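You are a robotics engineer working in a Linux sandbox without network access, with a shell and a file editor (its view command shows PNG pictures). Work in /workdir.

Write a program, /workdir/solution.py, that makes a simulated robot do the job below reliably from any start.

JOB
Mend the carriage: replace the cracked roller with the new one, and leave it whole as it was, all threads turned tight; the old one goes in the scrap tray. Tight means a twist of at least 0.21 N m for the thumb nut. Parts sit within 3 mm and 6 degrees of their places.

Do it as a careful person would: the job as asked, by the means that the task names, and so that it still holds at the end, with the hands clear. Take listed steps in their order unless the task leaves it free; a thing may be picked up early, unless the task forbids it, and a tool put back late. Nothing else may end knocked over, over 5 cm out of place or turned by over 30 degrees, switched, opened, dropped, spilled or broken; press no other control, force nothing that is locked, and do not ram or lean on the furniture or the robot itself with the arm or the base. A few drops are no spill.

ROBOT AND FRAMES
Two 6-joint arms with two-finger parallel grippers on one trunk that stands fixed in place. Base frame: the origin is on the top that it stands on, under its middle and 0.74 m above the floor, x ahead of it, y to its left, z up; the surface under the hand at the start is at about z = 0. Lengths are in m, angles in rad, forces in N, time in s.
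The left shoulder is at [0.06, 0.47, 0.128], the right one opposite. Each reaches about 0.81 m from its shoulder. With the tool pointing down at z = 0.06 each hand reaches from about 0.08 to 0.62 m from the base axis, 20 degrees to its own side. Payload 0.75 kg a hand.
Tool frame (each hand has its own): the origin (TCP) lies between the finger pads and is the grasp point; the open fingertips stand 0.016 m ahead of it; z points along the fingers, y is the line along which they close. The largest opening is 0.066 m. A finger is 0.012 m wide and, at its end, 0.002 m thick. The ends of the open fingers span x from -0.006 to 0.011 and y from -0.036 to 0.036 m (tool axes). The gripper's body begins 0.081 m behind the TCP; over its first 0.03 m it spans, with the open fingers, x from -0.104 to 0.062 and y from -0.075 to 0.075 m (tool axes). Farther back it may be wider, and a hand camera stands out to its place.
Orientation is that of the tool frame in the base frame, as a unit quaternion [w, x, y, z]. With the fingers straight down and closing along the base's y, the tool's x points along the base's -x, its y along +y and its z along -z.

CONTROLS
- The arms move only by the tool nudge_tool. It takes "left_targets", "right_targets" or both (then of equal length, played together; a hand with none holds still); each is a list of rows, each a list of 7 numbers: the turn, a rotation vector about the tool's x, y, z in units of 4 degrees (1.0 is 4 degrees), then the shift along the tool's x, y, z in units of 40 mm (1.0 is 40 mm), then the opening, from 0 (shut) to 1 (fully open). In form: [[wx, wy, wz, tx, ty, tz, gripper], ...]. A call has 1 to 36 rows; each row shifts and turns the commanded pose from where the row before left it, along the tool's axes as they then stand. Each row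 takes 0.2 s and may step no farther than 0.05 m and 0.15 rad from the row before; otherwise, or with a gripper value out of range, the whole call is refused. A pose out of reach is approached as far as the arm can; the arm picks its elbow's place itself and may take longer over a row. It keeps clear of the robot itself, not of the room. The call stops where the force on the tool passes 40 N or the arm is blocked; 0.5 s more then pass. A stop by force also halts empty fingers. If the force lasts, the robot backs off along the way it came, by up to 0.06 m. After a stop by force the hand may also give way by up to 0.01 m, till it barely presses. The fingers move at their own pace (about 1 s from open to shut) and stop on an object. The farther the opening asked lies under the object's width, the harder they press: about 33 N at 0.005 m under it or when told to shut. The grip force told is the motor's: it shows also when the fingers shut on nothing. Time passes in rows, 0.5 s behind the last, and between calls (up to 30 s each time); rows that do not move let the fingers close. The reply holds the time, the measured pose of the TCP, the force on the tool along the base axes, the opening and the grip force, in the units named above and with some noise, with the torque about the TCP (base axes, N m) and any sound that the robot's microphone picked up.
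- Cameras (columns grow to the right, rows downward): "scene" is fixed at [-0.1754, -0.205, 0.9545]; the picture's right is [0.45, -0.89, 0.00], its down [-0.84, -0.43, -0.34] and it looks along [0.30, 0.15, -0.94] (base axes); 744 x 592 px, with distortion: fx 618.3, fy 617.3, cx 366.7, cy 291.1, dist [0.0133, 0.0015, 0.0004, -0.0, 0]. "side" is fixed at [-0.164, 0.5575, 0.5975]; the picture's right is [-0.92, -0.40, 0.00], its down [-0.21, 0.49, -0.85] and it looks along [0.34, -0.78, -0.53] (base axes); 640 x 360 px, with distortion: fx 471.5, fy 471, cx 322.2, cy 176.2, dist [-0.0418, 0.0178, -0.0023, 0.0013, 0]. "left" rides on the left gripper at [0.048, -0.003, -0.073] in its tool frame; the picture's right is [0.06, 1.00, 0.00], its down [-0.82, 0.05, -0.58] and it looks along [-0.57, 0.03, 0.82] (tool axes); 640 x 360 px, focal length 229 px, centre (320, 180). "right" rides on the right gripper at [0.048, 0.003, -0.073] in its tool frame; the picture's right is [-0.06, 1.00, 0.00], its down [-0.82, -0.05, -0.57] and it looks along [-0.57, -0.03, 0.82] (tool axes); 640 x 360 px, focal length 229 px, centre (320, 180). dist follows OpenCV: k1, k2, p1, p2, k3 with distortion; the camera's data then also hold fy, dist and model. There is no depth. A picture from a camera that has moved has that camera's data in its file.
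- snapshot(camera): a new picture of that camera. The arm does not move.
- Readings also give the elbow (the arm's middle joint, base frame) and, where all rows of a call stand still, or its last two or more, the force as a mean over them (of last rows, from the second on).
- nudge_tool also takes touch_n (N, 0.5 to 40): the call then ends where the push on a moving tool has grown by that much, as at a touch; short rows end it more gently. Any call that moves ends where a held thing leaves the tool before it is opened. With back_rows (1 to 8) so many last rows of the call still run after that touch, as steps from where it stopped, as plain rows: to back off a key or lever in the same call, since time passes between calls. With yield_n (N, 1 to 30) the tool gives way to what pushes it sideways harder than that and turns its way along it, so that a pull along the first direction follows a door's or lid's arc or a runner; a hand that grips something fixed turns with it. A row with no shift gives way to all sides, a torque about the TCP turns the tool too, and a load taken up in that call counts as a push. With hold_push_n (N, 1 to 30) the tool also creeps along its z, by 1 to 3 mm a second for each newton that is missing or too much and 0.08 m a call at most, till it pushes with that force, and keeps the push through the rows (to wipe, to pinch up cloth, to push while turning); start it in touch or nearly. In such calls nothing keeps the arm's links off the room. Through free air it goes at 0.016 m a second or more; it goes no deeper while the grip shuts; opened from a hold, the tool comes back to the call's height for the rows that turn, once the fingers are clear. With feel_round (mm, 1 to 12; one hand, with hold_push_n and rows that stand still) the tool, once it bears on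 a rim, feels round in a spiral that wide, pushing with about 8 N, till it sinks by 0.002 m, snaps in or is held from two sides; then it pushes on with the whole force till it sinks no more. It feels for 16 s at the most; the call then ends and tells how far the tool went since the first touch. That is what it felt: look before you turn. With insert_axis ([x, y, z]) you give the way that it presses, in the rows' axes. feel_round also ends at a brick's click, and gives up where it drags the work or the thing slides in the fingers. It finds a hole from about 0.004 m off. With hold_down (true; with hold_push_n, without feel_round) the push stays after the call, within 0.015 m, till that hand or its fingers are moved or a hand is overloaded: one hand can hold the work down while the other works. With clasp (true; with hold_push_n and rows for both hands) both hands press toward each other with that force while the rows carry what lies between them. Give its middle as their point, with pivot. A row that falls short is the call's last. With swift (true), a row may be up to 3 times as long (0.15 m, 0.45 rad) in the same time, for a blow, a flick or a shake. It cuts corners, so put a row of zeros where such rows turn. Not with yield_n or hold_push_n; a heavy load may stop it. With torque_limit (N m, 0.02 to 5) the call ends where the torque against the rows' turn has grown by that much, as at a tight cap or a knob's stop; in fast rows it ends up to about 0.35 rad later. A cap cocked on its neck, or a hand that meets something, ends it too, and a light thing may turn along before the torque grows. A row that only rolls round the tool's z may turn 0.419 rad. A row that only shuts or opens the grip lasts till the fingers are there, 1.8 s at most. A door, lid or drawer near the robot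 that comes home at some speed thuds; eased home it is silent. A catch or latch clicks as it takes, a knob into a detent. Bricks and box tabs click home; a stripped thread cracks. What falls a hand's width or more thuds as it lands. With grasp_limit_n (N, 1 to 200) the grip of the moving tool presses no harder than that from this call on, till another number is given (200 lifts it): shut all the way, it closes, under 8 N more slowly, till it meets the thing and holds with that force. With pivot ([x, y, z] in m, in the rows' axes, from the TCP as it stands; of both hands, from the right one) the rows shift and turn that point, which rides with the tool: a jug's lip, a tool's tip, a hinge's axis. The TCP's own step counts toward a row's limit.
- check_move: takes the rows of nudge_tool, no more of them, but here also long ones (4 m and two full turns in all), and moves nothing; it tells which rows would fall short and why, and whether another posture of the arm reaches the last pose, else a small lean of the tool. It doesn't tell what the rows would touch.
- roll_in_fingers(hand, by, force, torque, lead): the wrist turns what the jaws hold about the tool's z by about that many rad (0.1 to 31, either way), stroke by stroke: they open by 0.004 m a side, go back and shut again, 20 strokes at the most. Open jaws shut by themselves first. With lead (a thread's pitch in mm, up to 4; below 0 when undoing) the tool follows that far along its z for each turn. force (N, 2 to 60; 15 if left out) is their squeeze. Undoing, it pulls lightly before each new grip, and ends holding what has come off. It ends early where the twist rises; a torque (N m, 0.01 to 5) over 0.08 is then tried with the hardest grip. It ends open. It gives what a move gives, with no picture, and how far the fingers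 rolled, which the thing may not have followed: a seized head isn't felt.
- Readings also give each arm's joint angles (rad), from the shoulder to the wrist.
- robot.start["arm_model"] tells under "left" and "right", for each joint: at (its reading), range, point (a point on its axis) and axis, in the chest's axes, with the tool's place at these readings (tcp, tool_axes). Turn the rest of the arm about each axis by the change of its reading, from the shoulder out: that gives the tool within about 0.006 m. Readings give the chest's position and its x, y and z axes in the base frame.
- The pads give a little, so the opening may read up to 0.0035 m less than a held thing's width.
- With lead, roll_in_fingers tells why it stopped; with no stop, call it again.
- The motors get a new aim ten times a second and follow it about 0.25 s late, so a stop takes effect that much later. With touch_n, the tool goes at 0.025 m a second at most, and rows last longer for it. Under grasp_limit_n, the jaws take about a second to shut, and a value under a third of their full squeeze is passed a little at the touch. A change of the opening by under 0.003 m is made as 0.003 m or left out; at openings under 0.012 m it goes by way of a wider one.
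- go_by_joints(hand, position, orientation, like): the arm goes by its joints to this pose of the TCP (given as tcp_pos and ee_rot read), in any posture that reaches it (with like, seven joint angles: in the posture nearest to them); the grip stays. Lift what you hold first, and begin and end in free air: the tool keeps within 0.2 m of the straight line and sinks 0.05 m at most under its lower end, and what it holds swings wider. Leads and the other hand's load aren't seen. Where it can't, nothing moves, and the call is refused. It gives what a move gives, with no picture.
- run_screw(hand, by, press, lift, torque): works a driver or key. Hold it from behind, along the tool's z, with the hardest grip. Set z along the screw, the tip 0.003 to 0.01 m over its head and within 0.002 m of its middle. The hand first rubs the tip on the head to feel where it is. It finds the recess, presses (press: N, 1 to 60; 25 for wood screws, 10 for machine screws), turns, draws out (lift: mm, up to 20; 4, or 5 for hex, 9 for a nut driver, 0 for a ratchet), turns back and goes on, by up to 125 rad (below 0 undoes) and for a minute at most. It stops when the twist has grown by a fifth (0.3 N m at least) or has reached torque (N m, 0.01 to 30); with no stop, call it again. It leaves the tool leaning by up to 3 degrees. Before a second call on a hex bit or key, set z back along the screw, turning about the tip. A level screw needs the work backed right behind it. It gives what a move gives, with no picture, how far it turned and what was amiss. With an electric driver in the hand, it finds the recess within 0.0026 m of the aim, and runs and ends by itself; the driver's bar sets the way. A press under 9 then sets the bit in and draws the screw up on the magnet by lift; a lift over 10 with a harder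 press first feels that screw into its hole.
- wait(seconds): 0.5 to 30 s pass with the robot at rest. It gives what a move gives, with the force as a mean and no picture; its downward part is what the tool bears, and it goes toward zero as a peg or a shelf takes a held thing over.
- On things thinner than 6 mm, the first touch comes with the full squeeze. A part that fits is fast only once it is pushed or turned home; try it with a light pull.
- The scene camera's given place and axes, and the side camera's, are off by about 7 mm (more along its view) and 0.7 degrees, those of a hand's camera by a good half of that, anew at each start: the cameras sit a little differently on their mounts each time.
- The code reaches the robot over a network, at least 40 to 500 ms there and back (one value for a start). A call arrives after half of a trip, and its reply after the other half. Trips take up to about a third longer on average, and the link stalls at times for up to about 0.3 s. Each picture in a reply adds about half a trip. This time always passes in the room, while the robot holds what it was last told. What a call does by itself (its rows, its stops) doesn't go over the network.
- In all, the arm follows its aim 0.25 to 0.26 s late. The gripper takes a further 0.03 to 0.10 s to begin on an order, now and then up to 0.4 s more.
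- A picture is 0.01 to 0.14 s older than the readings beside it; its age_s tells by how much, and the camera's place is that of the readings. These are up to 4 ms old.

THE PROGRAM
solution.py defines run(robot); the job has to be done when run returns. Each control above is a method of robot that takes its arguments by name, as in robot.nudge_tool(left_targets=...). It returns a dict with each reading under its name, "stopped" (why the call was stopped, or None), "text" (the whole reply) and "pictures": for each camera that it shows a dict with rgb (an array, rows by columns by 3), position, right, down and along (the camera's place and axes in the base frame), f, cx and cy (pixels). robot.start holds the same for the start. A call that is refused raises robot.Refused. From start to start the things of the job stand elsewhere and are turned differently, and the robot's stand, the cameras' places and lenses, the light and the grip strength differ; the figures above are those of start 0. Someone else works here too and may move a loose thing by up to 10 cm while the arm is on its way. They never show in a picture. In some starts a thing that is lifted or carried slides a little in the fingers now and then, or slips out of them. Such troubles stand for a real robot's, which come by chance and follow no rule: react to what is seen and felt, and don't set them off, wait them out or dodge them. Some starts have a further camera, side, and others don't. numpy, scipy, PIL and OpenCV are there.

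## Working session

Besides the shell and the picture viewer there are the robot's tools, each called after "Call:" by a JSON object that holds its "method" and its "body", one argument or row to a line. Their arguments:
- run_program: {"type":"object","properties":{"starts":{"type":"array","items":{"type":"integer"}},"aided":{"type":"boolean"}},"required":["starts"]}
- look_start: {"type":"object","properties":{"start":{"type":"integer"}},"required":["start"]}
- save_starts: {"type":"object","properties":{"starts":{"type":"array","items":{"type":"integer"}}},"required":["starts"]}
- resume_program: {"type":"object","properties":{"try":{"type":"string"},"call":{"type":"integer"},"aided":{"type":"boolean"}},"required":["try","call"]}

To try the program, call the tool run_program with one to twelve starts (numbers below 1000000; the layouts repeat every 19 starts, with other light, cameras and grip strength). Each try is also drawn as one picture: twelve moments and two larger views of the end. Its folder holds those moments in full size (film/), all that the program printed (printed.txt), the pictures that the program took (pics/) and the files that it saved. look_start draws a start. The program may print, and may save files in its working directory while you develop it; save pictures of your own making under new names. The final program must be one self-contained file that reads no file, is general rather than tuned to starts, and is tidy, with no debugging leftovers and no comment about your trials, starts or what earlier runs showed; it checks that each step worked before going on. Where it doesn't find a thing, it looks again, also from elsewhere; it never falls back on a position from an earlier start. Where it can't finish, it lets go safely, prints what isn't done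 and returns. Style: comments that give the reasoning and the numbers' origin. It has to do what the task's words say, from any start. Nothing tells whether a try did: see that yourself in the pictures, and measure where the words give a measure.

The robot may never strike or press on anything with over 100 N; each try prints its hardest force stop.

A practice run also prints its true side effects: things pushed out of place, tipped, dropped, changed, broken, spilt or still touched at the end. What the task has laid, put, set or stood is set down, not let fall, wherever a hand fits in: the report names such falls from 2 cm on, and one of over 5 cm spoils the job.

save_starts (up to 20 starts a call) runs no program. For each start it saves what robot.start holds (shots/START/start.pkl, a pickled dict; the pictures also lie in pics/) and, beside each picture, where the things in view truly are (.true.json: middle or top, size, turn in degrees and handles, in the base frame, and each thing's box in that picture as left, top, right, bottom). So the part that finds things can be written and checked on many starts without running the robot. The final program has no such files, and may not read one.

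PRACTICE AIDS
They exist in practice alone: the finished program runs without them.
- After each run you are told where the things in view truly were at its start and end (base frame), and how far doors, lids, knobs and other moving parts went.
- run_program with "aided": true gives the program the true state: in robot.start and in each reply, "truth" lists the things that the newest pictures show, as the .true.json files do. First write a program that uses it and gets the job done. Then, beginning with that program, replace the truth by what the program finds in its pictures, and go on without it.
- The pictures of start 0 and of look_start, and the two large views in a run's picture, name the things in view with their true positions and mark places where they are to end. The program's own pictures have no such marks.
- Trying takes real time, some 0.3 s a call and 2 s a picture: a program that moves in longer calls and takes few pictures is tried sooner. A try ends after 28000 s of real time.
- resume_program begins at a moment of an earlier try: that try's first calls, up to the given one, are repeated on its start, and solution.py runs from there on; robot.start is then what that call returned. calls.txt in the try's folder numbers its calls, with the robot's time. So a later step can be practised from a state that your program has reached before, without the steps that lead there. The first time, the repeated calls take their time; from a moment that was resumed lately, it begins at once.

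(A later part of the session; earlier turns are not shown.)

```bash
cd /workdir && cat src/50_bench.py
```

```text
# ---------------------------------------------------------------- the things on the bench

# How far a part may be from a guess, as three turns and three shifts: lying flat on the top,
# or flat on something else, on its stud or pin, between the fingers (tool axes), and fallen anyhow.
LYING = [0.5 * DEG, 0.5 * DEG, 4 * DEG, 5 * MM, 5 * MM, 1 * MM]
LEVEL = [1 * DEG, 1 * DEG, 4 * DEG, 5 * MM, 5 * MM, 8 * MM]
ON_POST = [1 * DEG, 1 * DEG, 0.5 * DEG, 0.4 * MM, 0.4 * MM, 4 * MM]
HELD = [1 * DEG, 3 * DEG, 3 * DEG, 3 * MM, 0.5 * MM, 3 * MM]
FALLEN = [10 * DEG, 10 * DEG, 10 * DEG, 5 * MM, 5 * MM, 8 * MM]


class Thing:
    """`pose` is in the jig's frame, or in the tool's while `holder` has it; None till it is found.

    A part of the carriage also has a `seat` there, and the height `post` of its stud or pin.
    `lost` says that the thing is no longer where its pose has it.
    """

    def __init__(self, name, shape, pose=None, seat=None, post=None):
        self.name, self.shape, self.seat, self.post = name, shape, seat, post
        self.pose, self.holder, self.seated = seat if pose is None else pose, None, seat is not None
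        self.lost = self.pose is None

    def where(self):
        return self.holder.tool @ self.pose if self.holder else self.pose

    def middle(self):
        return apply(self.where(), self.shape.middle)


class Bench:
    """Keeps track of the things and measures them, and the hands, in the pictures."""

    def __init__(self, robot):
        self.robot = robot
        sides = {1: "left", -1: "right"}
        self.nuts = {s: Thing(f"{side} thumb nut", NUT, None, upright(0, s * STUD_Y, NUT_SEAT), STUD_TOP)
                     for s, side in sides.items()}
        self.buffers = {s: Thing(f"{side} buffer", BUFFER, None, upright(0, s * STUD_Y, BUFFER_SEAT), STUD_TOP)
                        for s, side in sides.items()}
        self.deck = Thing("deck", DECK, None, upright(0, 0, DECK_SEAT), STUD_TOP)
        self.new_roller = Thing("new roller", ROLLER)
        self.rollers = [Thing("roller", ROLLER, None, upright(x, y, ROLLER_SEAT), PIN_TOP) for x, y in PINS]
        self.rollers.append(self.new_roller)
        self.tray, self.leaflet, self.mast = Thing("scrap tray", TRAY), Thing("leaflet", LEAFLET), Thing("mast", MAST)
        self.jig, self.feet = Thing("jig", JIG, upright()), {s: Thing("arm's foot", ARM_FOOT) for s in sides}
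        self.parts = [*self.nuts.values(), *self.buffers.values(), self.deck, *self.rollers]
        self.fixed = [self.jig, self.leaflet, self.mast, *self.feet.values(), Thing("chassis", CHASSIS, upright()),
                      *(Thing("stud", STUD, upright(0, s * STUD_Y)) for s in sides),
                      *(Thing("pin", PIN, upright(x, y)) for x, y in PINS)]
        self.chassis = upright()  # it has a little play in the jig

    def standing(self, but=()):
        return [thing for thing in self.parts + self.fixed + [self.tray]
                if not thing.lost and not thing.holder and thing not in but]

    def tall(self):
        return [thing for thing in (self.leaflet, self.mast) if not thing.lost]

    def room(self, places, points, things):
        """For each place (a pose in the jig's frame), the least distance of its points from those things.

        The leaflet and the mast are known only from afar, so the last centimetre to them counts little.
        """
        places = np.asarray(places)
        points = points @ places[:, :3, :3].transpose(0, 2, 1) + places[:, None, :3, 3]
        least = np.ones(len(places))
        for thing in things:
            gap = thing.shape.clearance(apply(inverse(thing.pose), points)).min(1)
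            least = np.minimum(least, gap - np.clip(0.8 * gap, 0, 10 * MM) * (thing in self.tall()))
        return least

    def seat_of(self, part, height=None):
        return self.chassis @ upright(*part.seat[:2, 3], part.seat[2, 3] if height is None else height)

    def place_robot(self, base):
        """The mast stands at the base frame's origin, and the arms under their shoulders."""
        self.mast.pose, self.mast.lost = base, False
        for sign, foot in self.feet.items():
            foot.pose, foot.lost = base @ upright(0.06, sign * 0.47), False

    # ---- the scene camera

    def find_jig(self):
        """The jig's pose in the base frame, or None.

        The scene camera's stated place is off by up to 3 cm on the top, but for all things alike,
        so it is taken relative to the jig as it shows.
        """
        picture = Picture(self.robot.snapshot(camera="scene")["pictures"]["scene"])
        picture.camera = picture.given_pose
        jig, score = Plan(picture, (0.25, 0), 0.4, JIG_TOP, 4 * MM).find(JIG)
        if score < 0.3:
            return None
        near = Plan(picture, jig[:2, 3], 0.16, JIG_TOP, 1.5 * MM)
        jig, _ = near.find(JIG, yaws=yaw_of(jig) + np.arange(-4, 4.1, 0.5) * DEG)
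        picture.camera = inverse(jig) @ picture.given_pose
        self.scene = picture
        self.place_robot(inverse(jig))
        return jig

    def look_from_afar(self):
        picture = Picture(self.robot.snapshot(camera="scene")["pictures"]["scene"])
        picture.camera = self.scene.camera
        return picture

    def find_leaflet(self):
        plan = Plan(self.scene, (0.1, 0), 0.5, 0, 4 * MM)
        # Farther than 0.3 m it is out of the way, and there the wall behind the top looks like it.
        self.leaflet.pose, score = plan.find(LEAFLET, plan.points[..., 0] < 0.3, np.arange(-45, 46, 3) * DEG)
        self.leaflet.lost = score < 0.2

    def spot(self, picture, thing, centre=(0, 0), within=0.5, on_top=True, not_at=()):
        """Looks for a thing by its colour and size; returns its rough pose, as if flat on the top, or None."""
        cell = 2 * MM if thing.shape.extent < 0.05 else 3 * MM
        plan = Plan(picture, centre, within + thing.shape.extent + 0.02, thing.shape.height / 2, cell)
        allowed = np.linalg.norm(plan.points[..., :2] - centre, axis=-1) < within
        for place in not_at:
            allowed &= np.linalg.norm(plan.points[..., :2] - place[:2, 3], axis=-1) > thing.shape.extent
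        for other in self.standing(but=[thing]):
            if other is self.leaflet:  # it has pictures of the parts on it
                plan.leave_out(LEAFLET, other.pose, 15 * MM)
            elif other is self.jig and on_top:
                allowed &= JIG.beside(plan.points) > 0
            elif other.shape.colour == thing.shape.colour:
                plan.leave_out(other.shape, other.pose, 3 * MM)
            elif other is self.deck and thing.shape.colour == "dark":
                plan.leave_out(DECK.solids[1], other.pose, 0)
        place, score = plan.find(thing.shape, allowed, on_top=on_top)
        return place if score > 0.3 else None

    # ---- the hand cameras

    def in_view(self, picture, camera, edge, own=None, margin=2 * MM):
        """The points of an edge (jig frame) that neither the fingers nor another part hide."""
        pixels = picture.pixels(apply(inverse(camera), edge[:, :3]))
        shown = sample(picture.hidden, pixels) < 0.1
        for part in self.parts:
            if part is not own and not part.lost:
                to_part = inverse(part.where())
                shown &= ~part.shape.hides(apply(to_part, edge[:, :3]), apply(to_part, camera[:3, 3]), margin)
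        return shown

    def look(self, arm):
        """Takes a picture and corrects the arm's true pose by the jig, if enough of it shows."""
        picture = arm.snapshot()
        self.place_camera(arm, picture)
        picture.camera = arm.camera
        return picture

    def place_camera(self, arm, picture):
        """The unknowns are the change of the arm's state and the chassis' place (x, y, yaw)."""
        def camera(change):
            return arm.true_pose(arm.angles, arm.state + change[:16]) @ arm.mount

        def chassis(change):
            return self.chassis @ upright(change[16], change[17], 0, change[18])

        def frames(change):
            to_camera = inverse(camera(change))
            return to_camera, to_camera @ chassis(change)

        side = (picture.shows("jig") - picture.shows("top")) * (1 - picture.hidden)

        def edges(change, reach):
            now = camera(change)
            outline = jig_outline(now[:3, 3])
            found = [(0, outline[self.in_view(picture, now, outline)], side)]
            if reach <= 3:  # close enough not to mistake one edge for its neighbour
                rim = prism_outline(rectangle(*CHASSIS_HALF), CHASSIS_BEVEL, CHASSIS_BEVEL, now[:3, 3])
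                found.append((1, rim[self.in_view(picture, now, rim)], None))
                for roller in self.rollers:
                    if roller.seated:
                        rim = moved(roller.seat, np.vstack(ROLLER.edges(now[:3, 3] - roller.seat[:3, 3])))
                        found.append((1, rim[self.in_view(picture, now, rim, roller)], None))
            return [item for item in found if len(item[1])]

        start, reaches = np.zeros(19), (8, 4, 3, 3, 2)
        if arm.spread[WRIST, WRIST] > (1.9 * DEG) ** 2:
            # The first picture: try out the offsets that shift, turn and scale the view most.
            tries = grid(*[np.linspace(-14, 14, 19) * DEG] * 2, np.array([-4, 0, 4]) * DEG, [-0.012, 0, 0.012])
            candidates = np.zeros((len(tries), 19))
            candidates[:, [FOREARM, WRIST, ROLL, 8]] = tries
            outline = jig_outline(arm.camera[:3, 3])
            start = best_start(picture, lambda change: frames(change)[0], outline, side, candidates, 4)
            reaches = (14, 10, 6, 4, 3, 3, 2)
        spread = block_diag(arm.spread, np.diag(np.square([0.4 * MM, 0.4 * MM, 0.25 * DEG])))
        fit = Fit(picture, frames, edges, spread, reaches, start)
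        if fit.count < 50 or fit.share < 0.6:
            return False
        arm.state, arm.spread, self.chassis = arm.state + fit.state[:16], fit.spread[:16, :16], chassis(fit.state)
        return True

    def measure(self, picture, part, guess, spread, axes=np.eye(3), reaches=(10, 6, 4, 3, 2)):
        """Fits a part's pose near a guess; `spread` is that of turns and shifts along `axes`."""
        frame = pose(axes, apply(guess, part.shape.middle))
        rest, to_camera, side = inverse(frame) @ guess, inverse(picture.camera), picture.side(part.shape.colour)

        def edges(change, reach):
            now = frame @ twist(change) @ rest
            outline, inner = part.shape.edges(apply(inverse(now), picture.camera[:3, 3]))
            found = [(outline, side)] if reach > 3 else [(outline, None), (inner, None)]
            found = [(edge[self.in_view(picture, picture.camera, moved(now, edge), part, 0.5 * MM)], by)
                     for edge, by in found if len(edge)]
            return [(0, edge, by) for edge, by in found if len(edge)]

        shown = to_camera @ frame @ np.diag([1, 1 - part.shape.squash * bool(part.holder), 1, 1])
        fit = Fit(picture, lambda change: [shown @ twist(change) @ rest], edges, np.diag(np.square(spread)), reaches)
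        fit.pose = frame @ twist(fit.state) @ rest
        fit.share *= min(1, fit.count / 30)  # a few points fit anywhere
        return fit

    def measure_on_post(self, picture, part):
        """The best fit of a part on its stud or pin, at any height there."""
        heights = np.arange(part.seat[2, 3], part.post + 2 * MM, 3 * MM)
        return best_of([self.measure(picture, part, self.seat_of(part, z), ON_POST, reaches=(4, 3, 3, 2))
                        for z in heights], [])

    @staticmethod
    def likely_poses(picture, shape, attitudes, middles, count):
        """Tries a shape's edges in each attitude and at each place; gives the best few poses."""
        to_camera, side, centre = inverse(picture.camera), picture.side(shape.colour), middles.mean(0)
        tried = []
        for attitude in attitudes:
            place = pose(attitude, centre - attitude @ shape.middle)
            outline, inner = shape.edges(apply(inverse(place), picture.camera[:3, 3]))
            edge = moved(place, outline if shape.round else np.vstack([outline, inner]))
            step = 3 * project_edge(picture, to_camera, edge)[1]
            pixels = picture.pixels(apply(to_camera, edge[:, :3] + (middles - centre)[:, None]))
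            within, without = pixels - step, pixels + step
            score = np.minimum(np.linalg.norm(sample(picture.logs, within) - sample(picture.logs, without), axis=2), 0.6)
            score += np.clip(sample(side, within) - sample(side, without), -1, 1) * (np.arange(len(edge)) < len(outline))
            shown = picture.covers(pixels) & (sample(picture.hidden, within) + sample(picture.hidden, without) < 0.1)
            score = (score * shown).sum(1) / (shown.sum(1) + 0.2 * len(edge))
            tried.append((score.max(), upright(*middles[score.argmax()] - centre) @ place))
        return [place for _, place in sorted(tried, key=lambda item: -item[0])[:count]]

    def measure_load(self, picture, part):
        """Finds how a part sits between the fingers, where it may have slid or turned."""
        guess, axes, shape = part.where(), part.holder.tool[:3, :3], part.shape
        fits = [self.measure(picture, part, guess, HELD, axes, (4, 3, 3, 2))]
        if fits[0].share < 0.8:
            turns = grid([0], np.arange(-30, 31, 6), [0] if shape.round else np.arange(-12, 13, 4)) * DEG
            attitudes = axes @ Rotation.from_rotvec(turns).as_matrix() @ axes.T @ guess[:3, :3]
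            middles = part.middle() + grid(np.arange(-12, 13, 1.5), [0], np.arange(-8, 13, 2)) @ axes.T * MM
            guesses = self.likely_poses(picture, shape, attitudes, middles, 3)
            guesses += [shape.upside_down(place) for place in (guess, guesses[0]) if shape.boss]
            fits += [self.measure(picture, part, place, HELD, axes, (6, 4, 3, 3, 2)) for place in guesses]
        fit = best_of(fits[:1], fits[1:])
        if fit.share > 0.55:
            part.pose = inverse(part.holder.tool) @ fit.pose

    def examine(self, picture, part, middle, spacing):
        """Fits of a part that may lie any way up, with its middle near the ray to `middle`."""
        ray = picture.camera[:3, 3] - middle
        heights = np.arange(6, 80, 8) * MM if JIG.beside(middle) < 60 * MM else np.array([8, 14, 20]) * MM
        beside = grid(*[np.arange(-3, 4) * spacing if part.shape.round else np.arange(-1, 2) * spacing] * 2, [0])
        middles = np.vstack([middle + ray * (z - middle[2]) / ray[2] + beside for z in heights])
        guesses = self.likely_poses(picture, part.shape, part.shape.attitudes(), middles, 8)
        guesses += [part.shape.upside_down(guess) for guess in guesses[:4] if part.shape.boss]
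        return [self.measure(picture, part, guess, FALLEN, reaches=reaches)
                for guess in guesses for reaches in ((8, 6, 4, 3, 3, 2), (3, 3, 3, 2))]

    def measure_steady(self, picture, part, place):
        """Fits near a pose, with the part set straight on a face or on its side."""
        axis, middle = place[:3, 2], apply(place, part.shape.middle)
        steady = axis * ((0, 0, 1) if abs(axis[2]) > np.cos(45 * DEG) else (1, 1, 0))
        turn = Rotation.align_vectors([steady], [axis])[0].as_matrix()
        return [self.measure(picture, part, guess, LEVEL)
                for guess in part.shape.either_way(pose(turn, middle - turn @ middle) @ place)]

    def locate(self, picture, part, centre, within):
        """Finds a loose part near `centre` and how it lies; tells whether it did."""
        shape, rejected = part.shape, []
        if part is self.tray:
            place = self.spot(picture, part, centre, within)
            part.pose, part.lost = (part.pose, True) if place is None else (place, False)
            return not part.lost
        if part.seat is not None and np.linalg.norm(part.seat[:2, 3] - centre) < within:
            fit = self.measure_on_post(picture, part)
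            if fit.share > 0.72:
                part.pose, part.lost = fit.pose, False
                return True
        for _ in range(3):
            flat = self.spot(picture, part, centre, within, not shape.round, rejected)
            plain, others = [], []
            if flat is not None:
                rejected.append(flat)
                plain = [self.measure(picture, part, raised(guess, -shape.lowest(guess)), LYING)
                         for guess in shape.either_way(flat)]
            if not plain or max(fit.share for fit in plain) < 0.85:
                if shape is DECK:  # on the chassis, which is of the same metal, only its cup stands out
                    places = grid(*[np.arange(-60, 61, 3)] * 2, np.arange(10, 80, 8)) * MM + (*centre, 0)
                    cup = self.likely_poses(picture, CUP_FLOOR, [np.eye(3)], places, 1)[0]
                    others = self.examine(picture, part, cup[:3, 3] - (0, 0, 3 * MM), 3 * MM)
                elif flat is not None:
                    others = self.examine(picture, part, apply(flat, shape.middle), 2.5 * MM)
                if not part.lost:
                    others.append(self.measure(picture, part, part.pose, FALLEN))
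            # Seen from above, a slight tilt looks much like none, and is far less likely.
            for fit in sorted(others, key=lambda fit: -fit.share)[:3]:
                plain += self.measure_steady(picture, part, fit.pose)
            fit = best_of(plain, others)
            if fit and fit.share > 0.6 and fit.count >= 35:
                place = self.at_rest(picture, shape, fit.pose)
                if shape is DECK and place[:3, 0] @ part.pose[:3, 0] < 0:  # its two ends look alike
                    place = place @ upright(yaw=np.pi)
                part.pose, part.lost = place, False
                return True
            if flat is None or shape is DECK:
                break
        part.lost = True
        return False

    @staticmethod
    def at_rest(picture, shape, place):
        """One picture tells distance poorly, so a part that nearly touches the top is taken to."""
        if not shape.boss and place[2, 2] < 0:
            place = shape.upside_down(place)
        height = shape.lowest(place)
        if height < 3 * MM:
            ray = picture.camera[:3, 3] - place[:3, 3]
            place = upright(*-ray * height / ray[2]) @ place
        return place

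    @staticmethod
    def lies_on(picture, part, stuff):
        """Whether a part that was set down hides that stuff where it should."""
        face = apply(part.pose, circle(0.7 * part.shape.radius, part.shape.height)[:, :3])
        return sample(picture.shows(stuff), picture.pixels(apply(inverse(picture.camera), face))).mean() < 0.5

    def is_bare(self, picture, part, place, stuff):
        """Whether only that stuff shows round a place, as far as the known parts let it be seen."""
        plan = Plan(picture, place[:2, 3], part.shape.extent + 20 * MM, place[2, 3])
        for other in self.parts:
            if not other.lost:
                plan.leave_out(other.shape, other.where(), 3 * MM)
        near = plan.seen & (part.shape.beside(apply(inverse(place), plan.points)) < 14 * MM)
        return (plan.shows(stuff)[near] < 0.1).sum() < 0.06 * near.sum() + 5


def best_of(plain, others):
    """The fit with most points on an edge; the freer ones have to be clearly better."""
    rated = [(fit.share, fit) for fit in plain] + [(fit.share - 0.1, fit) for fit in others]
    return max(rated, key=lambda item: item[0])[1] if rated else None
```

```bash
cd /workdir && cat src/70_job.py src/80_run.py src/20_picture.py
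```

```text
# ---------------------------------------------------------------- the job

PITCH = 1 * MM       # of the studs' thread, measured
NUT_FREE = 63 * MM   # a nut that is off its thread rests on the stud's tip at this height
# The wrist's torque reading includes up to 0.05 N m of friction and scatters by 0.03, so 0.38 is
# safely above the 0.21 asked for. The fingers slip on the knurl at about 0.45.
TIGHT, TIGHT_ENOUGH = 0.38, 0.31


class Job(Hands):
    def __init__(self, robot):
        super().__init__(robot)
        self.robot, self.step = robot, "finding the carriage"

    # ---- the start

    def survey(self):
        bench = self.bench
        for arm in self.arms.values():
            arm.calibrate_mount(Picture(self.robot.start["pictures"][arm.side]))
            # Straight back first: the hands may start right next to the leaflet.
            back = arm.tool
            back[0, 3] = min(back[0, 3], 0.24)
            arm.move(back, self.rest_pose(arm))
        for _ in range(3):
            jig = bench.find_jig()
            if jig is not None:
                break
        else:
            raise Trouble("the carriage was not found")
        bench.find_leaflet()
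        for thing in (bench.tray, bench.new_roller):
            thing.pose = bench.spot(bench.scene, thing)
            thing.lost = thing.pose is None
        for arm in self.arms.values():
            arm.state[6:10] = *jig[:2, 3], 0, yaw_of(jig)

    def calibrate(self, arm):
        """Two views of the jig, a quarter turn apart, tell the joints' offsets from the jig's place."""
        along, found = self.carriage_yaw(arm), 0
        for x, y, z, yaw in ((0, 0.05, 0.17, along), (-0.02, 0.05, 0.14, 0), (0, 0.08, 0.14, along),
                             (-0.03, 0, 0.19, 0), (0, 0.03, 0.2, along)):
            self.travel(arm, pointing_down(x, arm.sign * y, z, yaw))
            picture = arm.snapshot()
            if not found:
                arm.calibrate_mount(picture)
            found += self.bench.place_camera(arm, picture)
            if found == 2:
                self.bench.place_robot(inverse(upright(*arm.state[6:10])))
                return
        raise Trouble(f"the {arm.side} hand's camera does not find the jig")

    def find_cracked_roller(self, arm):
        """With the deck off all four rollers show; the worn one has lost its orange."""
        bench = self.bench
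        rollers = [roller for roller in bench.rollers if roller.seated]
        for y, z in ((0.04, 0.12), (0, 0.11), (0.06, 0.16)):
            self.travel(arm, pointing_down(0, arm.sign * y, z, self.carriage_yaw(arm)))
            picture, orange = bench.look(arm), []
            for roller in rollers:
                tyre = moved(roller.pose, circle(12.5 * MM, ROLLER.height))
                pixels = picture.pixels(apply(inverse(picture.camera), tyre[:, :3]))
                shown = bench.in_view(picture, picture.camera, tyre, roller) & picture.covers(pixels)
                orange.append(sample(picture.shows("orange"), pixels)[shown].mean() if shown.sum() > 5 else 1)
            if min(orange) < 0.3 and sorted(orange)[1] > min(orange) + 0.3:
                return rollers[np.argmin(orange)]
        raise Trouble("the cracked roller was not told from the others")

    # ---- carrying

    def carry(self, arm, part, deliver, arrived):
        """Has `arm` deliver a part, and begins anew whenever it gets away.

        A part that only the other arm reaches, that is held askew or that would not go where it
        should is parked, looked at and taken again.
        """
        fresh = False
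        for _ in range(12):
            try:
                if part.lost:
                    self.search(part)
                    part.seated = part.seat is not None and self.is_home(part)
                if not part.holder:
                    if arrived(part):
                        return
                    hands, fresh = (arm, self.arms[-arm.sign]), True
                    self.take(arm if part.seated else
                              max(hands, key=lambda hand: min(self.best_grip(hand, part, part.pose)[1], MM)), part)
                if part.holder is arm and sits_square(part) and fresh:
                    deliver(arm, part)
                else:
                    self.park(part.holder, arm)
            except Mishap as mishap:
                print(f"{mishap}; trying again")
                self.back_off(part)
                fresh = False
        raise Trouble(f"the {part.name} got away too often")

    def back_off(self, part):
        arm = self.busy
        if arm:
            if not arm.load:
                arm.set_grip(opening_for(part))
            try:
                arm.move(backed(arm.tool, HOVER), step=8 * MM)
            except Mishap as mishap:
                print(mishap)

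    def is_home(self, part):
        """Whether it sits on its stud or pin and is down; a nut need only rest on the stud's tip."""
        off = (part.pose - self.bench.seat_of(part))[:3, 3]
        high = 2.5 * MM + (NUT_FREE - NUT_SEAT) * (part.shape is NUT)
        return (np.hypot(*off[:2]) < 2.5 * MM and -3 * MM < off[2] < high and tilt_of(part.pose) < 5 * DEG
                and (part.shape.round or abs(wrapped(yaw_of(part.pose), np.pi)) < 3 * DEG))

    def put_aside(self, arm, part):
        def is_parked(part):
            return (tilt_of(part.pose) < 10 * DEG and part.pose[2, 3] < 2 * MM
                    and self.bench.room([part.pose], part.shape.footprint, [self.bench.jig])[0] > 10 * MM
                    and self.best_grip(arm, part, part.pose)[1] > 5 * MM)

        self.carry(arm, part, lambda *_: self.park(arm, arm), is_parked)

    def put_in_tray(self, arm, part):
        tray = self.bench.tray

        def deliver(*_):
            for _ in range(3):
                if tray.lost:
                    self.search(tray, [arm])
                place = raised(tray.pose, TRAY.floor)
                tools = [tool_for(part, place, yaw) for yaw in YAWS]
                tool, _ = self.choose(arm, tools, 2 * MM * abs(wrapped(YAWS - self.carriage_yaw(arm))), opening_for(part))
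                if tool is not None and self.set_down(arm, place, yaw_of(tool), "tray"):
                    return
                tray.lost = True
            raise Trouble("the scrap tray is out of reach")

        def is_in_tray(part):
            return not tray.lost and TRAY.beside(apply(inverse(tray.pose), part.middle())) < -20 * MM

        self.carry(arm, part, deliver, is_in_tray)

    def put_back(self, arm, part):
        def deliver(*_):
            self.thread_on(arm, NUT_FREE if part.shape is NUT else part.seat[2, 3])
            if part.shape is NUT:
                # A quarter turn under the light push that it has now makes the thread bite.
                stud = upright(*part.where()[:2, 3])
                pushed = raised(arm.tool, -1 * MM)
                arm.move(*[stud @ upright(yaw=-0.09 * k) @ inverse(stud) @ pushed for k in range(1, 17)])
            self.let_go(arm)
            part.seated = self.bench.locate(self.bench.look(arm), part, part.seat[:2, 3], 0.03) and self.is_home(part)

        self.carry(arm, part, deliver, lambda part: part.seated)

    # ---- the nuts

    def stroke_ends(self, arm):
        """How far the hand can turn either way from where it is, as angles of its last joint."""
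        points, ends = hand_points(arm.opening), []
        for way in (-1, 1):
            turn = 0.0
            while (abs(turn) < 2.4 and abs(arm.angles[ROLL] + arm.sign * turn) < arm.limits[ROLL, 1] - 0.3
                   and self.bench.room([arm.tool @ upright(yaw=-turn)], points, self.bench.tall())[0] > 5 * MM):
                turn += way * 0.1
            ends.append(arm.sign * arm.angles[ROLL] + turn)
        return ends

    def turn_nut(self, arm, nut, height, **options):
        """Turns a nut stroke by stroke till it should be at that height, or the twist stops it.

        The fingers stay where they grip a tight nut; the 6 mm of thread are less than its head.
        """
        turn = (height - nut.pose[2, 3]) / PITCH * 2 * np.pi
        seat = self.bench.seat_of(nut)
        self.reach_to(arm, grip_on(nut, seat, self.carriage_yaw(arm)))
        arm.set_grip(opening_for(nut))
        first, last = self.stroke_ends(arm)[::1 if turn > 0 else -1]
        for _ in range(int(np.ceil(turn / (last - first)))):
            arm.roll(first - arm.sign * arm.angles[ROLL])
            # The thread draws the soft arm along, so it is put right now and then.
            arm.settle(grip_on(nut, seat, yaw_of(arm.tool)), within=2 * MM, height_within=2 * MM)
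            self.shut_on(arm, nut)
            stopped = arm.roll(last - first, **options)["stopped"]
            arm.set_grip(opening_for(nut))
            if stopped:
                break
            nut.pose[2, 3] = np.clip(nut.pose[2, 3] + (last - first) / (2 * np.pi) * PITCH, NUT_SEAT, NUT_FREE)
        return stopped

    def unscrew(self, arm, nut):
        """Turns a good turn more than the thread is long, and sees that the nut has risen."""
        turned = False
        for _ in range(4):
            try:
                self.hover_over(arm, nut)
                if turned and nut.pose[2, 3] > NUT_FREE - 1 * MM:
                    return
                self.turn_nut(arm, nut, NUT_FREE + 1.3 * PITCH)
                turned = True
            except Mishap as mishap:
                print(f"{mishap}; trying again")
                self.back_off(nut)
                if nut.lost:
                    self.search(nut)
                    nut.seated = self.is_home(nut)
                    if not nut.seated:
                        return
        raise Trouble(f"the {nut.name} does not come off")

    def tighten(self, arm, nut):
        """Small steps from a fresh grip, till the twist reads enough; gives the highest reading."""
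        self.reach_to(arm, grip_on(nut, self.bench.seat_of(nut), self.carriage_yaw(arm)))
        self.shut_on(arm, nut)
        twists = []
        while len(twists) < 20 and max(twists, default=0) < TIGHT:
            stopped = arm.roll(-0.05)["stopped"]
            twists.append(arm.torque[2])
            if stopped:
                break
        arm.set_grip(opening_for(nut))
        return max(twists)

    def screw_on(self, arm, nut):
        bears = False
        for _ in range(8):
            try:
                self.put_back(arm, nut)
                self.hover_over(arm, nut)
                if bears and nut.pose[2, 3] < NUT_SEAT + 1.5 * MM and self.tighten(arm, nut) > TIGHT_ENOUGH:
                    arm.move(backed(arm.tool, HOVER), step=8 * MM)
                    return
                # The running nut takes under 0.1 N m.
                bears = self.turn_nut(arm, nut, min(nut.pose[2, 3], NUT_SEAT) - 2 * PITCH, torque_limit=0.18)
            except Mishap as mishap:
                print(f"{mishap}; trying again")
                self.back_off(nut)
        raise Trouble(f"the {nut.name} did not get tight")

    # ---- the order of the work

    def mend(self):
        bench, left, right = self.bench, self.arms[1], self.arms[-1]
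        self.survey()
        self.calibrate(left)
        self.calibrate(right)
        for arm in (right, left):
            self.step = f"taking off the {arm.side} thumb nut and buffer"
            self.unscrew(arm, bench.nuts[arm.sign])
            self.put_aside(arm, bench.nuts[arm.sign])
            self.put_aside(arm, bench.buffers[arm.sign])
        self.step = "taking off the deck"
        self.put_aside(left, bench.deck)

        self.step = "putting the cracked roller in the scrap tray"
        if bench.tray.lost:
            self.search(bench.tray)
        arm = left if bench.tray.pose[1, 3] > 0 else right
        old, new = self.find_cracked_roller(arm), bench.new_roller
        old.name, old.shape, new.seat, new.post = "cracked roller", OLD_ROLLER, old.seat, old.post
        self.put_in_tray(arm, old)
        self.step = "putting the new roller on"
        if new.lost:
            self.search(new)
        able = [arm for arm in (left, right) if arm.angles_for(raised(grip_on(new, new.seat, self.carriage_yaw(arm)), 0.15)) is not None]
        self.put_back(max(able or [arm], key=lambda arm: arm.sign * new.pose[1, 3]), new)

        self.step = "putting the deck back"
        self.put_back(left, bench.deck)
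        self.step = "putting the buffers back"
        for arm in (left, right):
            self.put_back(arm, bench.buffers[arm.sign])
        for arm in (right, left):
            self.step = f"screwing on the {arm.side} thumb nut"
            self.screw_on(arm, bench.nuts[arm.sign])
        self.step = "taking the hand away"
        self.rest()

    def give_up(self):
        """Sets a load down, on a free place or else right below, and takes the hand away."""
        arm = self.busy

        def park():
            if arm.load:
                self.park(arm, arm)

        def lower():
            if arm.load:
                arm.move(raised(arm.tool, -arm.load.shape.lowest(arm.load.where())), step=3 * MM, touch_n=15)

        def let_go():
            arm.load = None
            arm.set_grip(WIDE_OPEN)
            arm.move(backed(arm.tool, HOVER), step=8 * MM)

        for action in (park, lower, let_go, self.rest) if arm else ():
            try:
                action()
            except (Trouble, self.robot.Refused) as trouble:
                print(trouble)


def run(robot):
    job = Job(robot)
    try:
        job.mend()
    except (Trouble, robot.Refused, np.linalg.LinAlgError) as trouble:
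        print(f"Not done: {job.step}, and all that follows; {trouble}.")
        job.give_up()
    else:
        print("The carriage is mended, and the cracked roller lies in the scrap tray.")
# ---------------------------------------------------------------- pictures

class Picture:
    """One picture, with its colours taken relative to the green top.

    Logarithms of colour ratios don't change with shade, and subtracting the top's own ratios
    removes the camera's colour cast. `red` is log(R/G), `blue` is log(B/G), `light` is log(G).
    """

    def __init__(self, data):
        self.rgb = np.asarray(data["rgb"], np.float32)
        self.focal = np.array([data["f"], data.get("fy", data["f"])])
        self.centre = np.array([data["cx"], data["cy"]]) - 0.5
        self.distortion = data.get("dist")
        axes = np.column_stack([data["right"], data["down"], data["along"]])
        self.given_pose = pose(nearest_rotation(axes), data["position"])

        self.logs = logs = np.log(cv2.GaussianBlur(self.rgb, (0, 0), 0.8) + 5)
        red, blue, light = logs[..., 0] - logs[..., 1], logs[..., 2] - logs[..., 1], logs[..., 1]
        greenish = (red < -0.05) & (red + blue < -0.15) & (light > np.percentile(light, 90) - 0.9)
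        if not greenish.any():
            greenish = light > 0
        self.red, self.blue, self.light = (c - np.median(c[greenish]) for c in (red, blue, light))
        self.hidden = np.zeros_like(self.light)  # where the fingers are in the way
        self.camera = None                       # the camera's true pose in the jig's frame
        self._maps = {}

    def shows(self, stuff):
        """A map from 0 to 1 of how much each pixel looks like that stuff."""
        if stuff not in self._maps:
            self._maps[stuff] = COLOURS[stuff](self).astype(np.float32)
        return self._maps[stuff]

    def side(self, stuff):
        """A map that is high on that stuff and low on what a part may lie on."""
        ground = self.shows("top") + self.shows("jig") + self.shows("tray")
        return (1.6 * self.shows(stuff) - 0.9 * ground) * (1 - self.hidden)

    def pixels(self, points):
        """Where points, given in the camera's frame, show."""
        xy = points[..., :2] / np.maximum(points[..., 2:], 1e-3)
        if self.distortion is not None:
            k1, k2, p1, p2, k3 = self.distortion
            x, y = xy[..., :1], xy[..., 1:]
            r2 = np.minimum(x * x + y * y, 1.0)
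            xy = xy * (1 + r2 * (k1 + r2 * (k2 + r2 * k3))) + np.concatenate(
                [2 * p1 * x * y + p2 * (r2 + 2 * x * x), 2 * p2 * x * y + p1 * (r2 + 2 * y * y)], -1)
        return xy * self.focal + self.centre

    def covers(self, pixels, margin=4):
        size = np.array(self.rgb.shape[1::-1])
        return ((pixels > margin) & (pixels < size - 1 - margin)).all(-1)


def ramp(values, low, high):
    return np.clip((values - low) / (high - low), 0, 1)


# Measured (red, blue) relative to the top: jig (0.12, 0.31), brass (0.43, -0.6), roller
# (0.67, -0.3), cracked roller (0.37, 0.0), bare metal and paper (0.23, 0.11), rubber and the
# fingers (0.2, 0.2) at a third of the top's brightness, tray (0.9, 0.15). Glare draws each of
# them toward the paper's, so brass and orange are told apart by their direction from there.
COLOURS = {
    "top": lambda p: np.exp(-(p.red ** 2 + p.blue ** 2) / (2 * 0.09 ** 2)),
    "jig": lambda p: ramp(p.blue, 0.12, 0.24) * ramp(p.blue - p.red, 0.02, 0.12),
    "brass": lambda p: ramp(-p.blue, 0.0, 0.15) * ramp(p.red, 0.05, 0.15) * ramp(p.blue + 1.7 * p.red, 0.5, 0.4),
    "orange": lambda p: (ramp(p.red, 0.38, 0.5) * ramp(p.blue + 0.2 * p.red, 0.14, 0.06)
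                         * ramp(p.blue + 2 * p.red, 0.57, 0.7)),
    "brown": lambda p: ramp(p.red, 0.24, 0.32) * ramp(p.red, 0.55, 0.45) * ramp(abs(p.blue), 0.2, 0.12),
    "tray": lambda p: ramp(p.red, 0.45, 0.6) * ramp(p.blue, -0.05, 0.05),
    "pale": lambda p: (np.exp(-((p.red - 0.23) ** 2 + (p.blue - 0.12) ** 2) / (2 * 0.1 ** 2))
                       * ramp(p.light, -0.9, -0.5)),
    "dark": lambda p: ramp(p.light, -0.45, -0.8) * (1 - p.shows("top")) * (1 - p.shows("jig")),
}


def sample(image, pixels):
    flat = pixels.astype(np.float32).reshape(len(pixels), -1, 2)
    values = cv2.remap(image, flat[..., 0], flat[..., 1], cv2.INTER_LINEAR,
                       borderMode=cv2.BORDER_REPLICATE)
    return values.reshape(pixels.shape[:-1] + image.shape[2:])


def find_edges(picture, pixels, normals, reach, side=None):
    """Looks along each normal for an edge; returns its offset in pixels and whether there is one.

    `side` is a map that is +1 behind the edge and -1 before it. It picks the edge, though only
    within 3 pixels, as strong colours bleed; the steepest change next to that gives its place.
    """
    steps = np.arange(-reach - 4, reach + 4.01, 0.5)
    probes = pixels[:, None] + normals[:, None] * steps[:, None]
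    slope = np.linalg.norm(gaussian_filter1d(sample(picture.rgb, probes), 1.6, axis=1, order=1), axis=2)
    weight = (abs(steps) <= reach) * 1.0
    if side is not None:
        smooth = uniform_filter1d(sample(side, probes), 5, axis=1)
        drop = np.pad(smooth[:, :-10] - smooth[:, 10:], ((0, 0), (5, 5))) * weight
        away = steps - steps[drop.argmax(1)][:, None]
        weight = np.maximum(1 - (away / 3.6) ** 2, 0) * (drop.max(1) > 0.7)[:, None]
    peaks = (slope >= np.roll(slope, 1, 1)) & (slope >= np.roll(slope, -1, 1)) & (slope > 1.2)
    strength = (slope * weight * peaks)[:, 1:-1]
    best = strength.argmax(1) + 1
    before, peak, after = (slope[np.arange(len(best)), best + k] for k in (-1, 0, 1))
    offset = steps[best] + 0.25 * (before - after) / np.minimum(before - 2 * peak + after, -1e-6)
    return offset, strength.max(1) > 0
```

```bash
cd /workdir && cat src/30_shapes.py
```

```text
# ---------------------------------------------------------------- shapes and their edges
# An edge is an array of rows (x, y, z, dx, dy, dz): points with the direction in which the edge
# runs there, anticlockwise round its shape as the camera sees it.

def segment(start, end, count, span=(0.05, 0.95)):
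    start, end = np.asarray(start, float), np.asarray(end, float)
    direction = (end - start) / (np.linalg.norm(end - start) + 1e-12)
    return np.c_[start + (end - start) * np.linspace(*span, count)[:, None], np.tile(direction, (count, 1))]


def circle(radius, z, count=48):
    turn = np.arange(count) * 2 * np.pi / count
    cos, sin = np.cos(turn), np.sin(turn)
    return np.c_[radius * cos, radius * sin, np.full(count, z), -sin, cos, 0 * turn]


def prism_outline(corners, foot, top, eye, spacing=4 * MM):
    """The outline of a low prism: the foot of the sides that face the eye, the top of the rest."""
    sides = []
    for start, end in zip(np.asarray(corners, float), np.roll(corners, -1, axis=0)):
        run = end - start
        z = foot if (eye[:2] - start) @ (run[1], -run[0]) > 0 else top
        sides.append(segment((*start, z), (*end, z), int(np.linalg.norm(run) / spacing) + 2))
    return np.vstack(sides)


def rectangle(half_x, half_y):
    return [(-half_x, -half_y), (half_x, -half_y), (half_x, half_y), (-half_x, half_y)]


def moved(matrix, edge):
    return np.c_[apply(matrix, edge[:, :3]), edge[:, 3:] @ matrix[:3, :3].T]


class Solid:
    """A cylinder (size = radius) or a box (size = two half widths) on its frame's z axis."""

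    def __init__(self, size, foot, top):
        self.size, self.foot, self.top = size, foot, top

    def beside(self, points):
        """How far points lie outside its footprint; below zero within."""
        if np.isscalar(self.size):
            return np.hypot(points[..., 0], points[..., 1]) - self.size
        past = abs(points[..., :2]) - self.size
        return np.linalg.norm(np.maximum(past, 0), axis=-1) + np.minimum(past.max(-1), 0)

    def rim(self, z):
        if np.isscalar(self.size):
            return circle(self.size, z, 16)[:, :3]
        corners = np.c_[rectangle(*self.size), np.full(4, z)]
        return np.vstack([corners, prism_outline(corners[:, :2], z, z, np.zeros(3), 15 * MM)[:, :3]])

    def outline(self, eye):
        """A cylinder's outline, and the near arc of the face that shows."""
        rims = circle(self.size, self.foot), circle(self.size, self.top)
        facing = (rims[0][:, :2] @ eye[:2] / self.size - self.size) / np.linalg.norm(eye)
        shown = eye[2] < self.foot, eye[2] > self.top
        outline = [rim[(facing > 0) != face] for rim, face in zip(rims, shown)]
        count = int((self.top - self.foot) * facing.max() / (2.5 * MM))
        outline += [segment(rims[0][k, :3], rims[1][k, :3], count, (0.2, 0.8))
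                    for k in np.flatnonzero((facing > 0) != np.roll(facing > 0, 1))]
        outline = np.vstack(outline)
        outward, to_eye = outline[:, :3] - (0, 0, (self.foot + self.top) / 2), eye - outline[:, :3]
        outline[:, 3:] *= np.sign((np.cross(outward, outline[:, 3:]) * to_eye).sum(1))[:, None]
        return outline, np.vstack([rim[(facing > 0.15) & face] for rim, face in zip(rims, shown)])

    def hides(self, points, eye, margin):
        ray = eye - points
        ray = np.where(abs(ray) < 1e-9, 1e-9, ray)
        ends = [np.array([self.foot - points[:, 2], self.top - points[:, 2]]) / ray[:, 2]]
        if np.isscalar(self.size):
            a, b = (ray[:, :2] ** 2).sum(1), (points[:, :2] * ray[:, :2]).sum(1)
            c = (points[:, :2] ** 2).sum(1) - (self.size + margin) ** 2
            root = np.sqrt(np.maximum(b * b - a * c, 0))
            ends.append(np.array([-b - root, -b + root]) / a)
        else:
            for axis, half in enumerate(np.add(self.size, margin)):
                ends.append(np.array([-half - points[:, axis], half - points[:, axis]]) / ray[:, axis])
        ends = np.sort(ends, axis=1)
        return np.maximum(ends[:, 0].max(0), 0.005) < np.minimum(ends[:, 1].min(0), 1)


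class Shape:
    """Solids of one colour, with the frame in the middle of their foot.

    Seen from above, the colour fills at least `share` of a band as wide as `band` inside the
    outline. `round` says that a turn about its z axis makes no difference, and `squash` is the
    share of its width that it loses between the fingers.
    """

    squash = 0.0

    def __init__(self, solids, colour=None, share=0.6, band=0.0):
        self.solids, self.colour, self.share, self.band = solids, colour, share, band
        self.round = all(np.isscalar(solid.size) for solid in solids)
        self.height = max(solid.top for solid in solids)
        self.extent = max(np.linalg.norm(solid.size) for solid in solids)
        self.middle = np.array([0, 0, self.height / 2])
        self.corners = np.vstack([solid.rim(z) for solid in solids for z in (solid.foot, solid.top)])
        self.footprint = np.vstack([solid.rim(0) for solid in solids])

    def beside(self, points):
        return np.min([solid.beside(points) for solid in self.solids], axis=0)

    def bands(self, points):
        """Which points lie just within its outline, and which just around it.

        Seen aslant, a thing reaches past its outline by up to half its height.
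        """
        outside = self.beside(points)
        past = outside - self.height / 2
        return (outside < 0) & (outside > -self.band), (past > 2 * MM) & (past < 8 * MM)

    def clearance(self, points):
        return np.min([np.maximum(solid.beside(points), np.maximum(points[..., 2] - solid.top, solid.foot - points[..., 2]))
                       for solid in self.solids], axis=0)

    def hides(self, points, eye, margin):
        return np.any([solid.hides(points, eye, margin) for solid in self.solids], axis=0)

    def lowest(self, place):
        return apply(place, self.corners)[:, 2].min()

    def upside_down(self, place):
        """Turned over so that its main body stays where it is."""
        return place @ twist([np.pi, 0, 0, 0, 0, self.solids[0].foot + self.solids[0].top])

    def either_way(self, place):
        return [place] + [self.upside_down(place)] * bool(self.boss)


class Ring(Shape):
    """A roller, buffer or nut.

    Its side shows between the heights `rims`. `circles` are the radii of further sharp edges on
    its upper and its lower face. Only the nut has a `boss`, on which it stands, and so a right way up.
    """

    def __init__(self, radius, height, rims, circles, colour, band, boss=None, chamfered=False):
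        super().__init__([Solid(radius, rims[0] if boss else 0, height)] + [Solid(boss, 0, rims[0])] * bool(boss),
                         colour, band=band)
        self.radius, self.side, self.circles = radius, Solid(radius, *rims), circles
        self.boss, self.chamfered = self.solids[1] if boss else None, chamfered

    def edges(self, eye):
        """Its outline against what lies behind it, and the edges within that."""
        outline, near_arc = self.side.outline(eye)
        inner = [near_arc[:0 if self.chamfered else None]]
        if abs(eye[2] - self.middle[2]) > 0.3 * np.linalg.norm(eye):
            z, radii = (self.height, self.circles[0]) if eye[2] > 0 else (0, self.circles[-1])
            inner += [circle(radius, z, 28 if self.boss else 18) for radius in radii]
        if self.boss:
            # Brass on brass hardly shows, so the boss counts only where it stands out beside the head.
            boss = self.boss.outline(eye)[0]
            outline = np.vstack([outline[~self.boss.hides(2 * outline[:, :3] - eye, eye, 0)],
                                 boss[~self.side.hides(2 * boss[:, :3] - eye, eye, 0)]])
        return outline, np.vstack(inner)

    def attitudes(self):
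        """Rotations that point its axis every way, about 18 degrees apart (a spiral on the sphere)."""
        index = np.arange(120 if self.boss else 64)
        return Rotation.from_euler("ZY", np.c_[index * 2.4, np.arccos(1 - index / 60)]).as_matrix()


class Deck(Shape):
    """The plate with the cup in its middle and a hole for each stud."""

    radius, plate, half, boss = 29 * MM, 7.25 * MM, (23.9 * MM, 86.9 * MM), None

    def __init__(self):
        super().__init__([Solid(self.half, 0, self.plate), Solid(self.radius, 0, 16 * MM)], "pale", band=15 * MM)

    def edges(self, eye):
        """The far sides, the holes and the cup's floor.

        A near side mirrors its surroundings, so that either of its two edges may be the one that shows.
        """
        outline = prism_outline(rectangle(*self.half), 0, self.plate, eye)
        outline = outline[outline[:, 2] > 0]
        holes = [moved(upright(y=y), circle(3.9 * MM, self.plate, 16)) for y in (-STUD_Y, STUD_Y)]
        return (outline[~self.solids[1].hides(outline[:, :3], eye, 2 * MM)],
                np.vstack([circle(23.9 * MM, 10.9 * MM), *holes]))

    def attitudes(self):
        """Every turn, and as far aslant as it can lean on the carriage."""
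        return Rotation.from_euler("ZXY", grid(np.arange(-90, 90, 6), np.arange(-24, 25, 12), [-20, 0, 20]),
                                   degrees=True).as_matrix()


class Tray(Shape):
    floor, wall = 4 * MM, 2 * MM

    def __init__(self):
        super().__init__([Solid((50 * MM, 65 * MM), 0, 26 * MM)], "tray", 0.8, 20 * MM)

    def clearance(self, points):
        """It is hollow, but for points down on the top."""
        outside = self.beside(points)
        off_wall = np.where(points[..., 2] > MM, abs(outside + self.wall) - self.wall, outside)
        return np.maximum(off_wall, points[..., 2] - self.height)


class Leaflet(Shape):
    """The leaflet stands like a tent. Its frame lies in the middle of its front foot."""

    half_width, ridge_x, ridge_z = 0.21, 0.097, 0.265

    def __init__(self):
        super().__init__([Solid((MM, self.half_width), 0, 0)], "pale", 0.7, 20 * MM)

    def beside(self, points):
        """Seen from the front it covers all that lies behind it, too."""
        return Solid((1, self.half_width), 0, 0).beside(points[..., :2] - (1, 0))

    def bands(self, points):
        return [band & (points[..., 0] < self.band) for band in super().bands(points)]

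    def off_face(self, points):
        slope = np.arctan2(self.ridge_z, self.ridge_x)
        return (self.ridge_x - points[..., 0]) * np.sin(slope) + (points[..., 2] - self.ridge_z) * np.cos(slope)

    def clearance(self, points):
        back = self.off_face(points * (-1, 1, 1) + (2 * self.ridge_x, 0, 0))
        return np.max([self.off_face(points), back, abs(points[..., 1]) - self.half_width,
                       points[..., 2] - self.ridge_z], axis=0)

    def hides(self, points, eye, margin):
        before, behind = abs(self.off_face(eye)), np.maximum(-self.off_face(points), 0)
        crossing = eye + (points - eye) * (before / (before + behind + 1e-9))[:, None]
        return (behind > 0) & (abs(crossing[:, 1]) < self.half_width + margin)


# Sizes and places in the jig's frame (origin on the top under the carriage's middle, y along
# the carriage), measured by fitting these very edges to many close pictures at once.
NUT = Ring(13.8 * MM, 16 * MM, (4.8 * MM, 15.9 * MM), [[3.3 * MM], [4.1 * MM]], "brass", 10 * MM, boss=8 * MM)
BUFFER = Ring(18.9 * MM, 14 * MM, (0, 14 * MM), [[]], "dark", 14 * MM)  # its hole is black on black
BUFFER.squash = 0.035
ROLLER, OLD_ROLLER = (Ring(15 * MM, 16 * MM, (0.3 * MM, 15.2 * MM), [[4.3 * MM, 9.7 * MM]], colour, 5 * MM, chamfered=True)
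                      for colour in ("orange", "brown"))
DECK, TRAY, LEAFLET = Deck(), Tray(), Leaflet()
CUP_FLOOR = Ring(23.9 * MM, 0, (0, 0), [[]], "dark", 0)
MAST = Shape([Solid(47 * MM, 0, 45 * MM), Solid(36 * MM, 0, 85 * MM), Solid(18 * MM, 0, 1.0)], "dark")
ARM_FOOT = Shape([Solid(112 * MM, 0, 15 * MM), Solid(60 * MM, 0, 150 * MM)], "dark")
JIG_HALF, JIG_TOP, TAB_HALF, TAB_END = (50.2 * MM, 100.2 * MM), 5.5 * MM, 12.2 * MM, 122.2 * MM
JIG = Shape([Solid(JIG_HALF, 0, JIG_TOP), Solid((TAB_HALF, TAB_END), 0, JIG_TOP)], "jig", band=12 * MM)
CHASSIS_HALF, CHASSIS_BEVEL = (32.4 * MM, 82.7 * MM), 17.2 * MM
POCKET = Solid((40 * MM, 90 * MM), 7 * MM, 16 * MM)
STUD_Y, STUD_TOP, PIN_TOP = 70 * MM, 64 * MM, 35 * MM
PINS = [(x * MM, y * MM) for x in (-24, 24) for y in (-40, 40)]
ROLLER_SEAT, DECK_SEAT, BUFFER_SEAT, NUT_SEAT = 18 * MM, 36 * MM, 43 * MM, 57 * MM
CHASSIS = Shape([Solid(POCKET.size, 0, ROLLER_SEAT)])
AIRSPACE = Shape([Solid(POCKET.size, 0, STUD_TOP)])  # a hand on its way keeps out of this
STUD = Shape([Solid(3 * MM, 0, STUD_TOP), Solid(7 * MM, 0, DECK_SEAT)])
PIN = Shape([Solid(4 * MM, 0, PIN_TOP)])


def jig_outline(eye):
    (x, y), t, end = JIG_HALF, TAB_HALF, TAB_END
    half = [(x, -y), (x, y), (t, y), (t, end), (-t, end), (-t, y)]
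    outline = prism_outline(half + [(-a, -b) for a, b in half], 0, JIG_TOP, eye)
    outline[(abs(outline[:, 1]) > y + 1e-4) & (outline[:, 2] > 0), 2] = 3.6 * MM  # the tabs are thinner
    return outline[~POCKET.hides(outline[:, :3], eye, 0)]


# Corners of one finger in the tool's frame, with y counted from its pad: its shoulder, the two
# corners of its tip, its heel, and the rim of its window. Measured like the parts.
FINGER = {name: np.array(corner) * MM for name, corner in {
    "shoulder": (16.46, 21.12, -27.65), "tip": (7.95, 0.58, 16.53), "far tip": (-2.02, 0.18, 15.49),
    "heel": (-25.1, 6.59, -47.93), "w1": (6.74, 6.1, -32.02), "w2": (9.13, 7.03, -43.62),
    "w3": (23.04, 7.99, -58.29), "w4": (23.14, 7.66, -56.43), "w5": (13.96, 8.04, -56.37)}.items()}
FINGER_EDGES = [("shoulder", "tip", 24, (0.04, 0.96)), ("tip", "far tip", 6, (0.15, 0.85)),
                ("far tip", "heel", 24, (0.04, 0.96)), ("w1", "w2", 8, (0.15, 0.85)),
                ("w2", "w3", 8, (0.1, 0.6)), ("w4", "w5", 8, (0.35, 0.85))]
TIP_AHEAD, WIDE_OPEN = 16 * MM, 66 * MM


def hand_points(opening):
    """Points on the outside of the fingers, their carriers, the gripper's body and the wrist."""
    finger = np.vstack([segment(FINGER[a], FINGER[b], 5, (0, 1))[:, :3]
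                        for a, b in (("tip", "shoulder"), ("far tip", "heel"))]
                       + [np.array([(20, 42, -30), (-20, 42, -30)]) * MM]) + (0, opening / 2, 0)
    body = prism_outline(np.add(rectangle(83 * MM, 75 * MM), (-21 * MM, 0)), -81 * MM, -81 * MM, np.zeros(3), 0.015)
    wrist = [circle(45 * MM, z, 12)[:, :3] for z in (-0.14, -0.2)]
    return np.vstack([finger, finger * (1, -1, 1), body[:, :3], *wrist])


def finger_edges(opening):
    one = np.vstack([segment(FINGER[a], FINGER[b], count, span) for a, b, count, span in FINGER_EDGES])
    one[:, 1] += opening / 2
    return np.vstack([one, one * (1, -1, 1, -1, 1, -1)])


def finger_shadow(picture, tool_to_camera, opening):
    """The part of a hand camera's picture that the fingers may cover."""
    corners = np.array([FINGER["heel"], FINGER["far tip"], FINGER["tip"], FINGER["tip"] + (0, 2 * MM, 0),
                        FINGER["shoulder"], (0.018, 0.08, -0.027), (-0.03, 0.08, -0.06), (-0.03, 0.006, -0.06)])
    mask = np.zeros(picture.rgb.shape[:2], np.uint8)
    for sign in (1, -1):
        points = (corners + (0, opening / 2, 0)) * (1, sign, 1)
        cv2.fillPoly(mask, [np.round(picture.pixels(apply(tool_to_camera, points))).astype(np.int32)], 1)
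    return cv2.dilate(mask, np.ones((7, 7), np.uint8)).astype(np.float32)


# ---------------------------------------------------------------- fitting edges to a picture

def project_edge(picture, to_camera, edge):
    """The pixels of an edge's points, and the normals there that point out of the shape."""
    pixels = picture.pixels(apply(to_camera, edge[:, :3]))
    along = picture.pixels(apply(to_camera, edge[:, :3] + 1e-4 * edge[:, 3:])) - pixels
    along /= np.linalg.norm(along, axis=-1, keepdims=True) + 1e-12
    return pixels, np.c_[-along[:, 1], along[:, 0]]


class Fit:
    """Finds the unknowns `state` that lay a model's edges on those of a picture.

    frames(state) gives the poses of the model's bodies in the camera's frame; edges(state, reach)
    gives the edges in view as (body's index, edge, side map or None). `spread` is the covariance
    of the unknowns beforehand. Edges are sought within ever smaller reaches, and those that lie
    far off count little, so a partly hidden or shiny outline does no harm.
    """

    EDGE_NOISE = 0.7  # pixels; the scatter is 0.25, but neighbouring points err alike

    def __init__(self, picture, frames, edges, spread, reaches, start=None):
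        prior = np.linalg.inv(spread)
        self.state = np.zeros(len(spread)) if start is None else np.array(start, float)
        self.spread = spread
        for reach in reaches:
            self.count, self.share = 0, 0.0
            matches, expected, poses = [np.zeros((0, 8))], 0, frames(self.state)
            for body, edge, side in edges(self.state, reach):
                pixels, normals = project_edge(picture, poses[body], edge)
                shown = picture.covers(pixels)
                if shown.any():
                    edge, pixels, normals = edge[shown], pixels[shown], normals[shown]
                    offset, found = find_edges(picture, pixels, normals, reach, side)
                    matches.append(np.c_[np.full(len(edge), body), edge[:, :3],
                                         pixels + normals * offset[:, None], normals][found])
                    expected += len(edge)
            bodies, points, self.seen, normals = np.split(np.vstack(matches), [1, 4, 6], axis=1)
            if len(points) < 6:
                continue

            def misfit(state):
                own = np.array(frames(state))[bodies[:, 0].astype(int)]
                local = np.einsum("nij,nj->ni", own[:, :3, :3], points) + own[:, :3, 3]
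                return ((picture.pixels(local) - self.seen) * normals).sum(1)

            slope = derivative(misfit, self.state)
            for scale in np.geomspace(reach / 2, reach / 5, 5):
                error = misfit(self.state)
                weighted = slope.T / (1 + (error / scale) ** 2) / self.EDGE_NOISE ** 2
                self.spread = np.linalg.inv(weighted @ slope + prior)
                self.state = self.state - self.spread @ (weighted @ error + prior @ self.state)
            self.close = abs(misfit(self.state)) < 0.8
            self.count, self.share = self.close.sum(), self.close.sum() / expected


def best_start(picture, to_camera, edge, side, candidates, width):
    """Of many states, the one whose edge has most of `side` within and least of it without."""
    pixels, normals = project_edge(picture, to_camera(candidates[len(candidates) // 2]), edge)
    pixels = np.array([picture.pixels(apply(to_camera(state), edge[:, :3])) for state in candidates])
    drop = sample(side, pixels - width * normals) - sample(side, pixels + width * normals)
    return candidates[(drop * picture.covers(pixels)).sum(1).argmax()]
```

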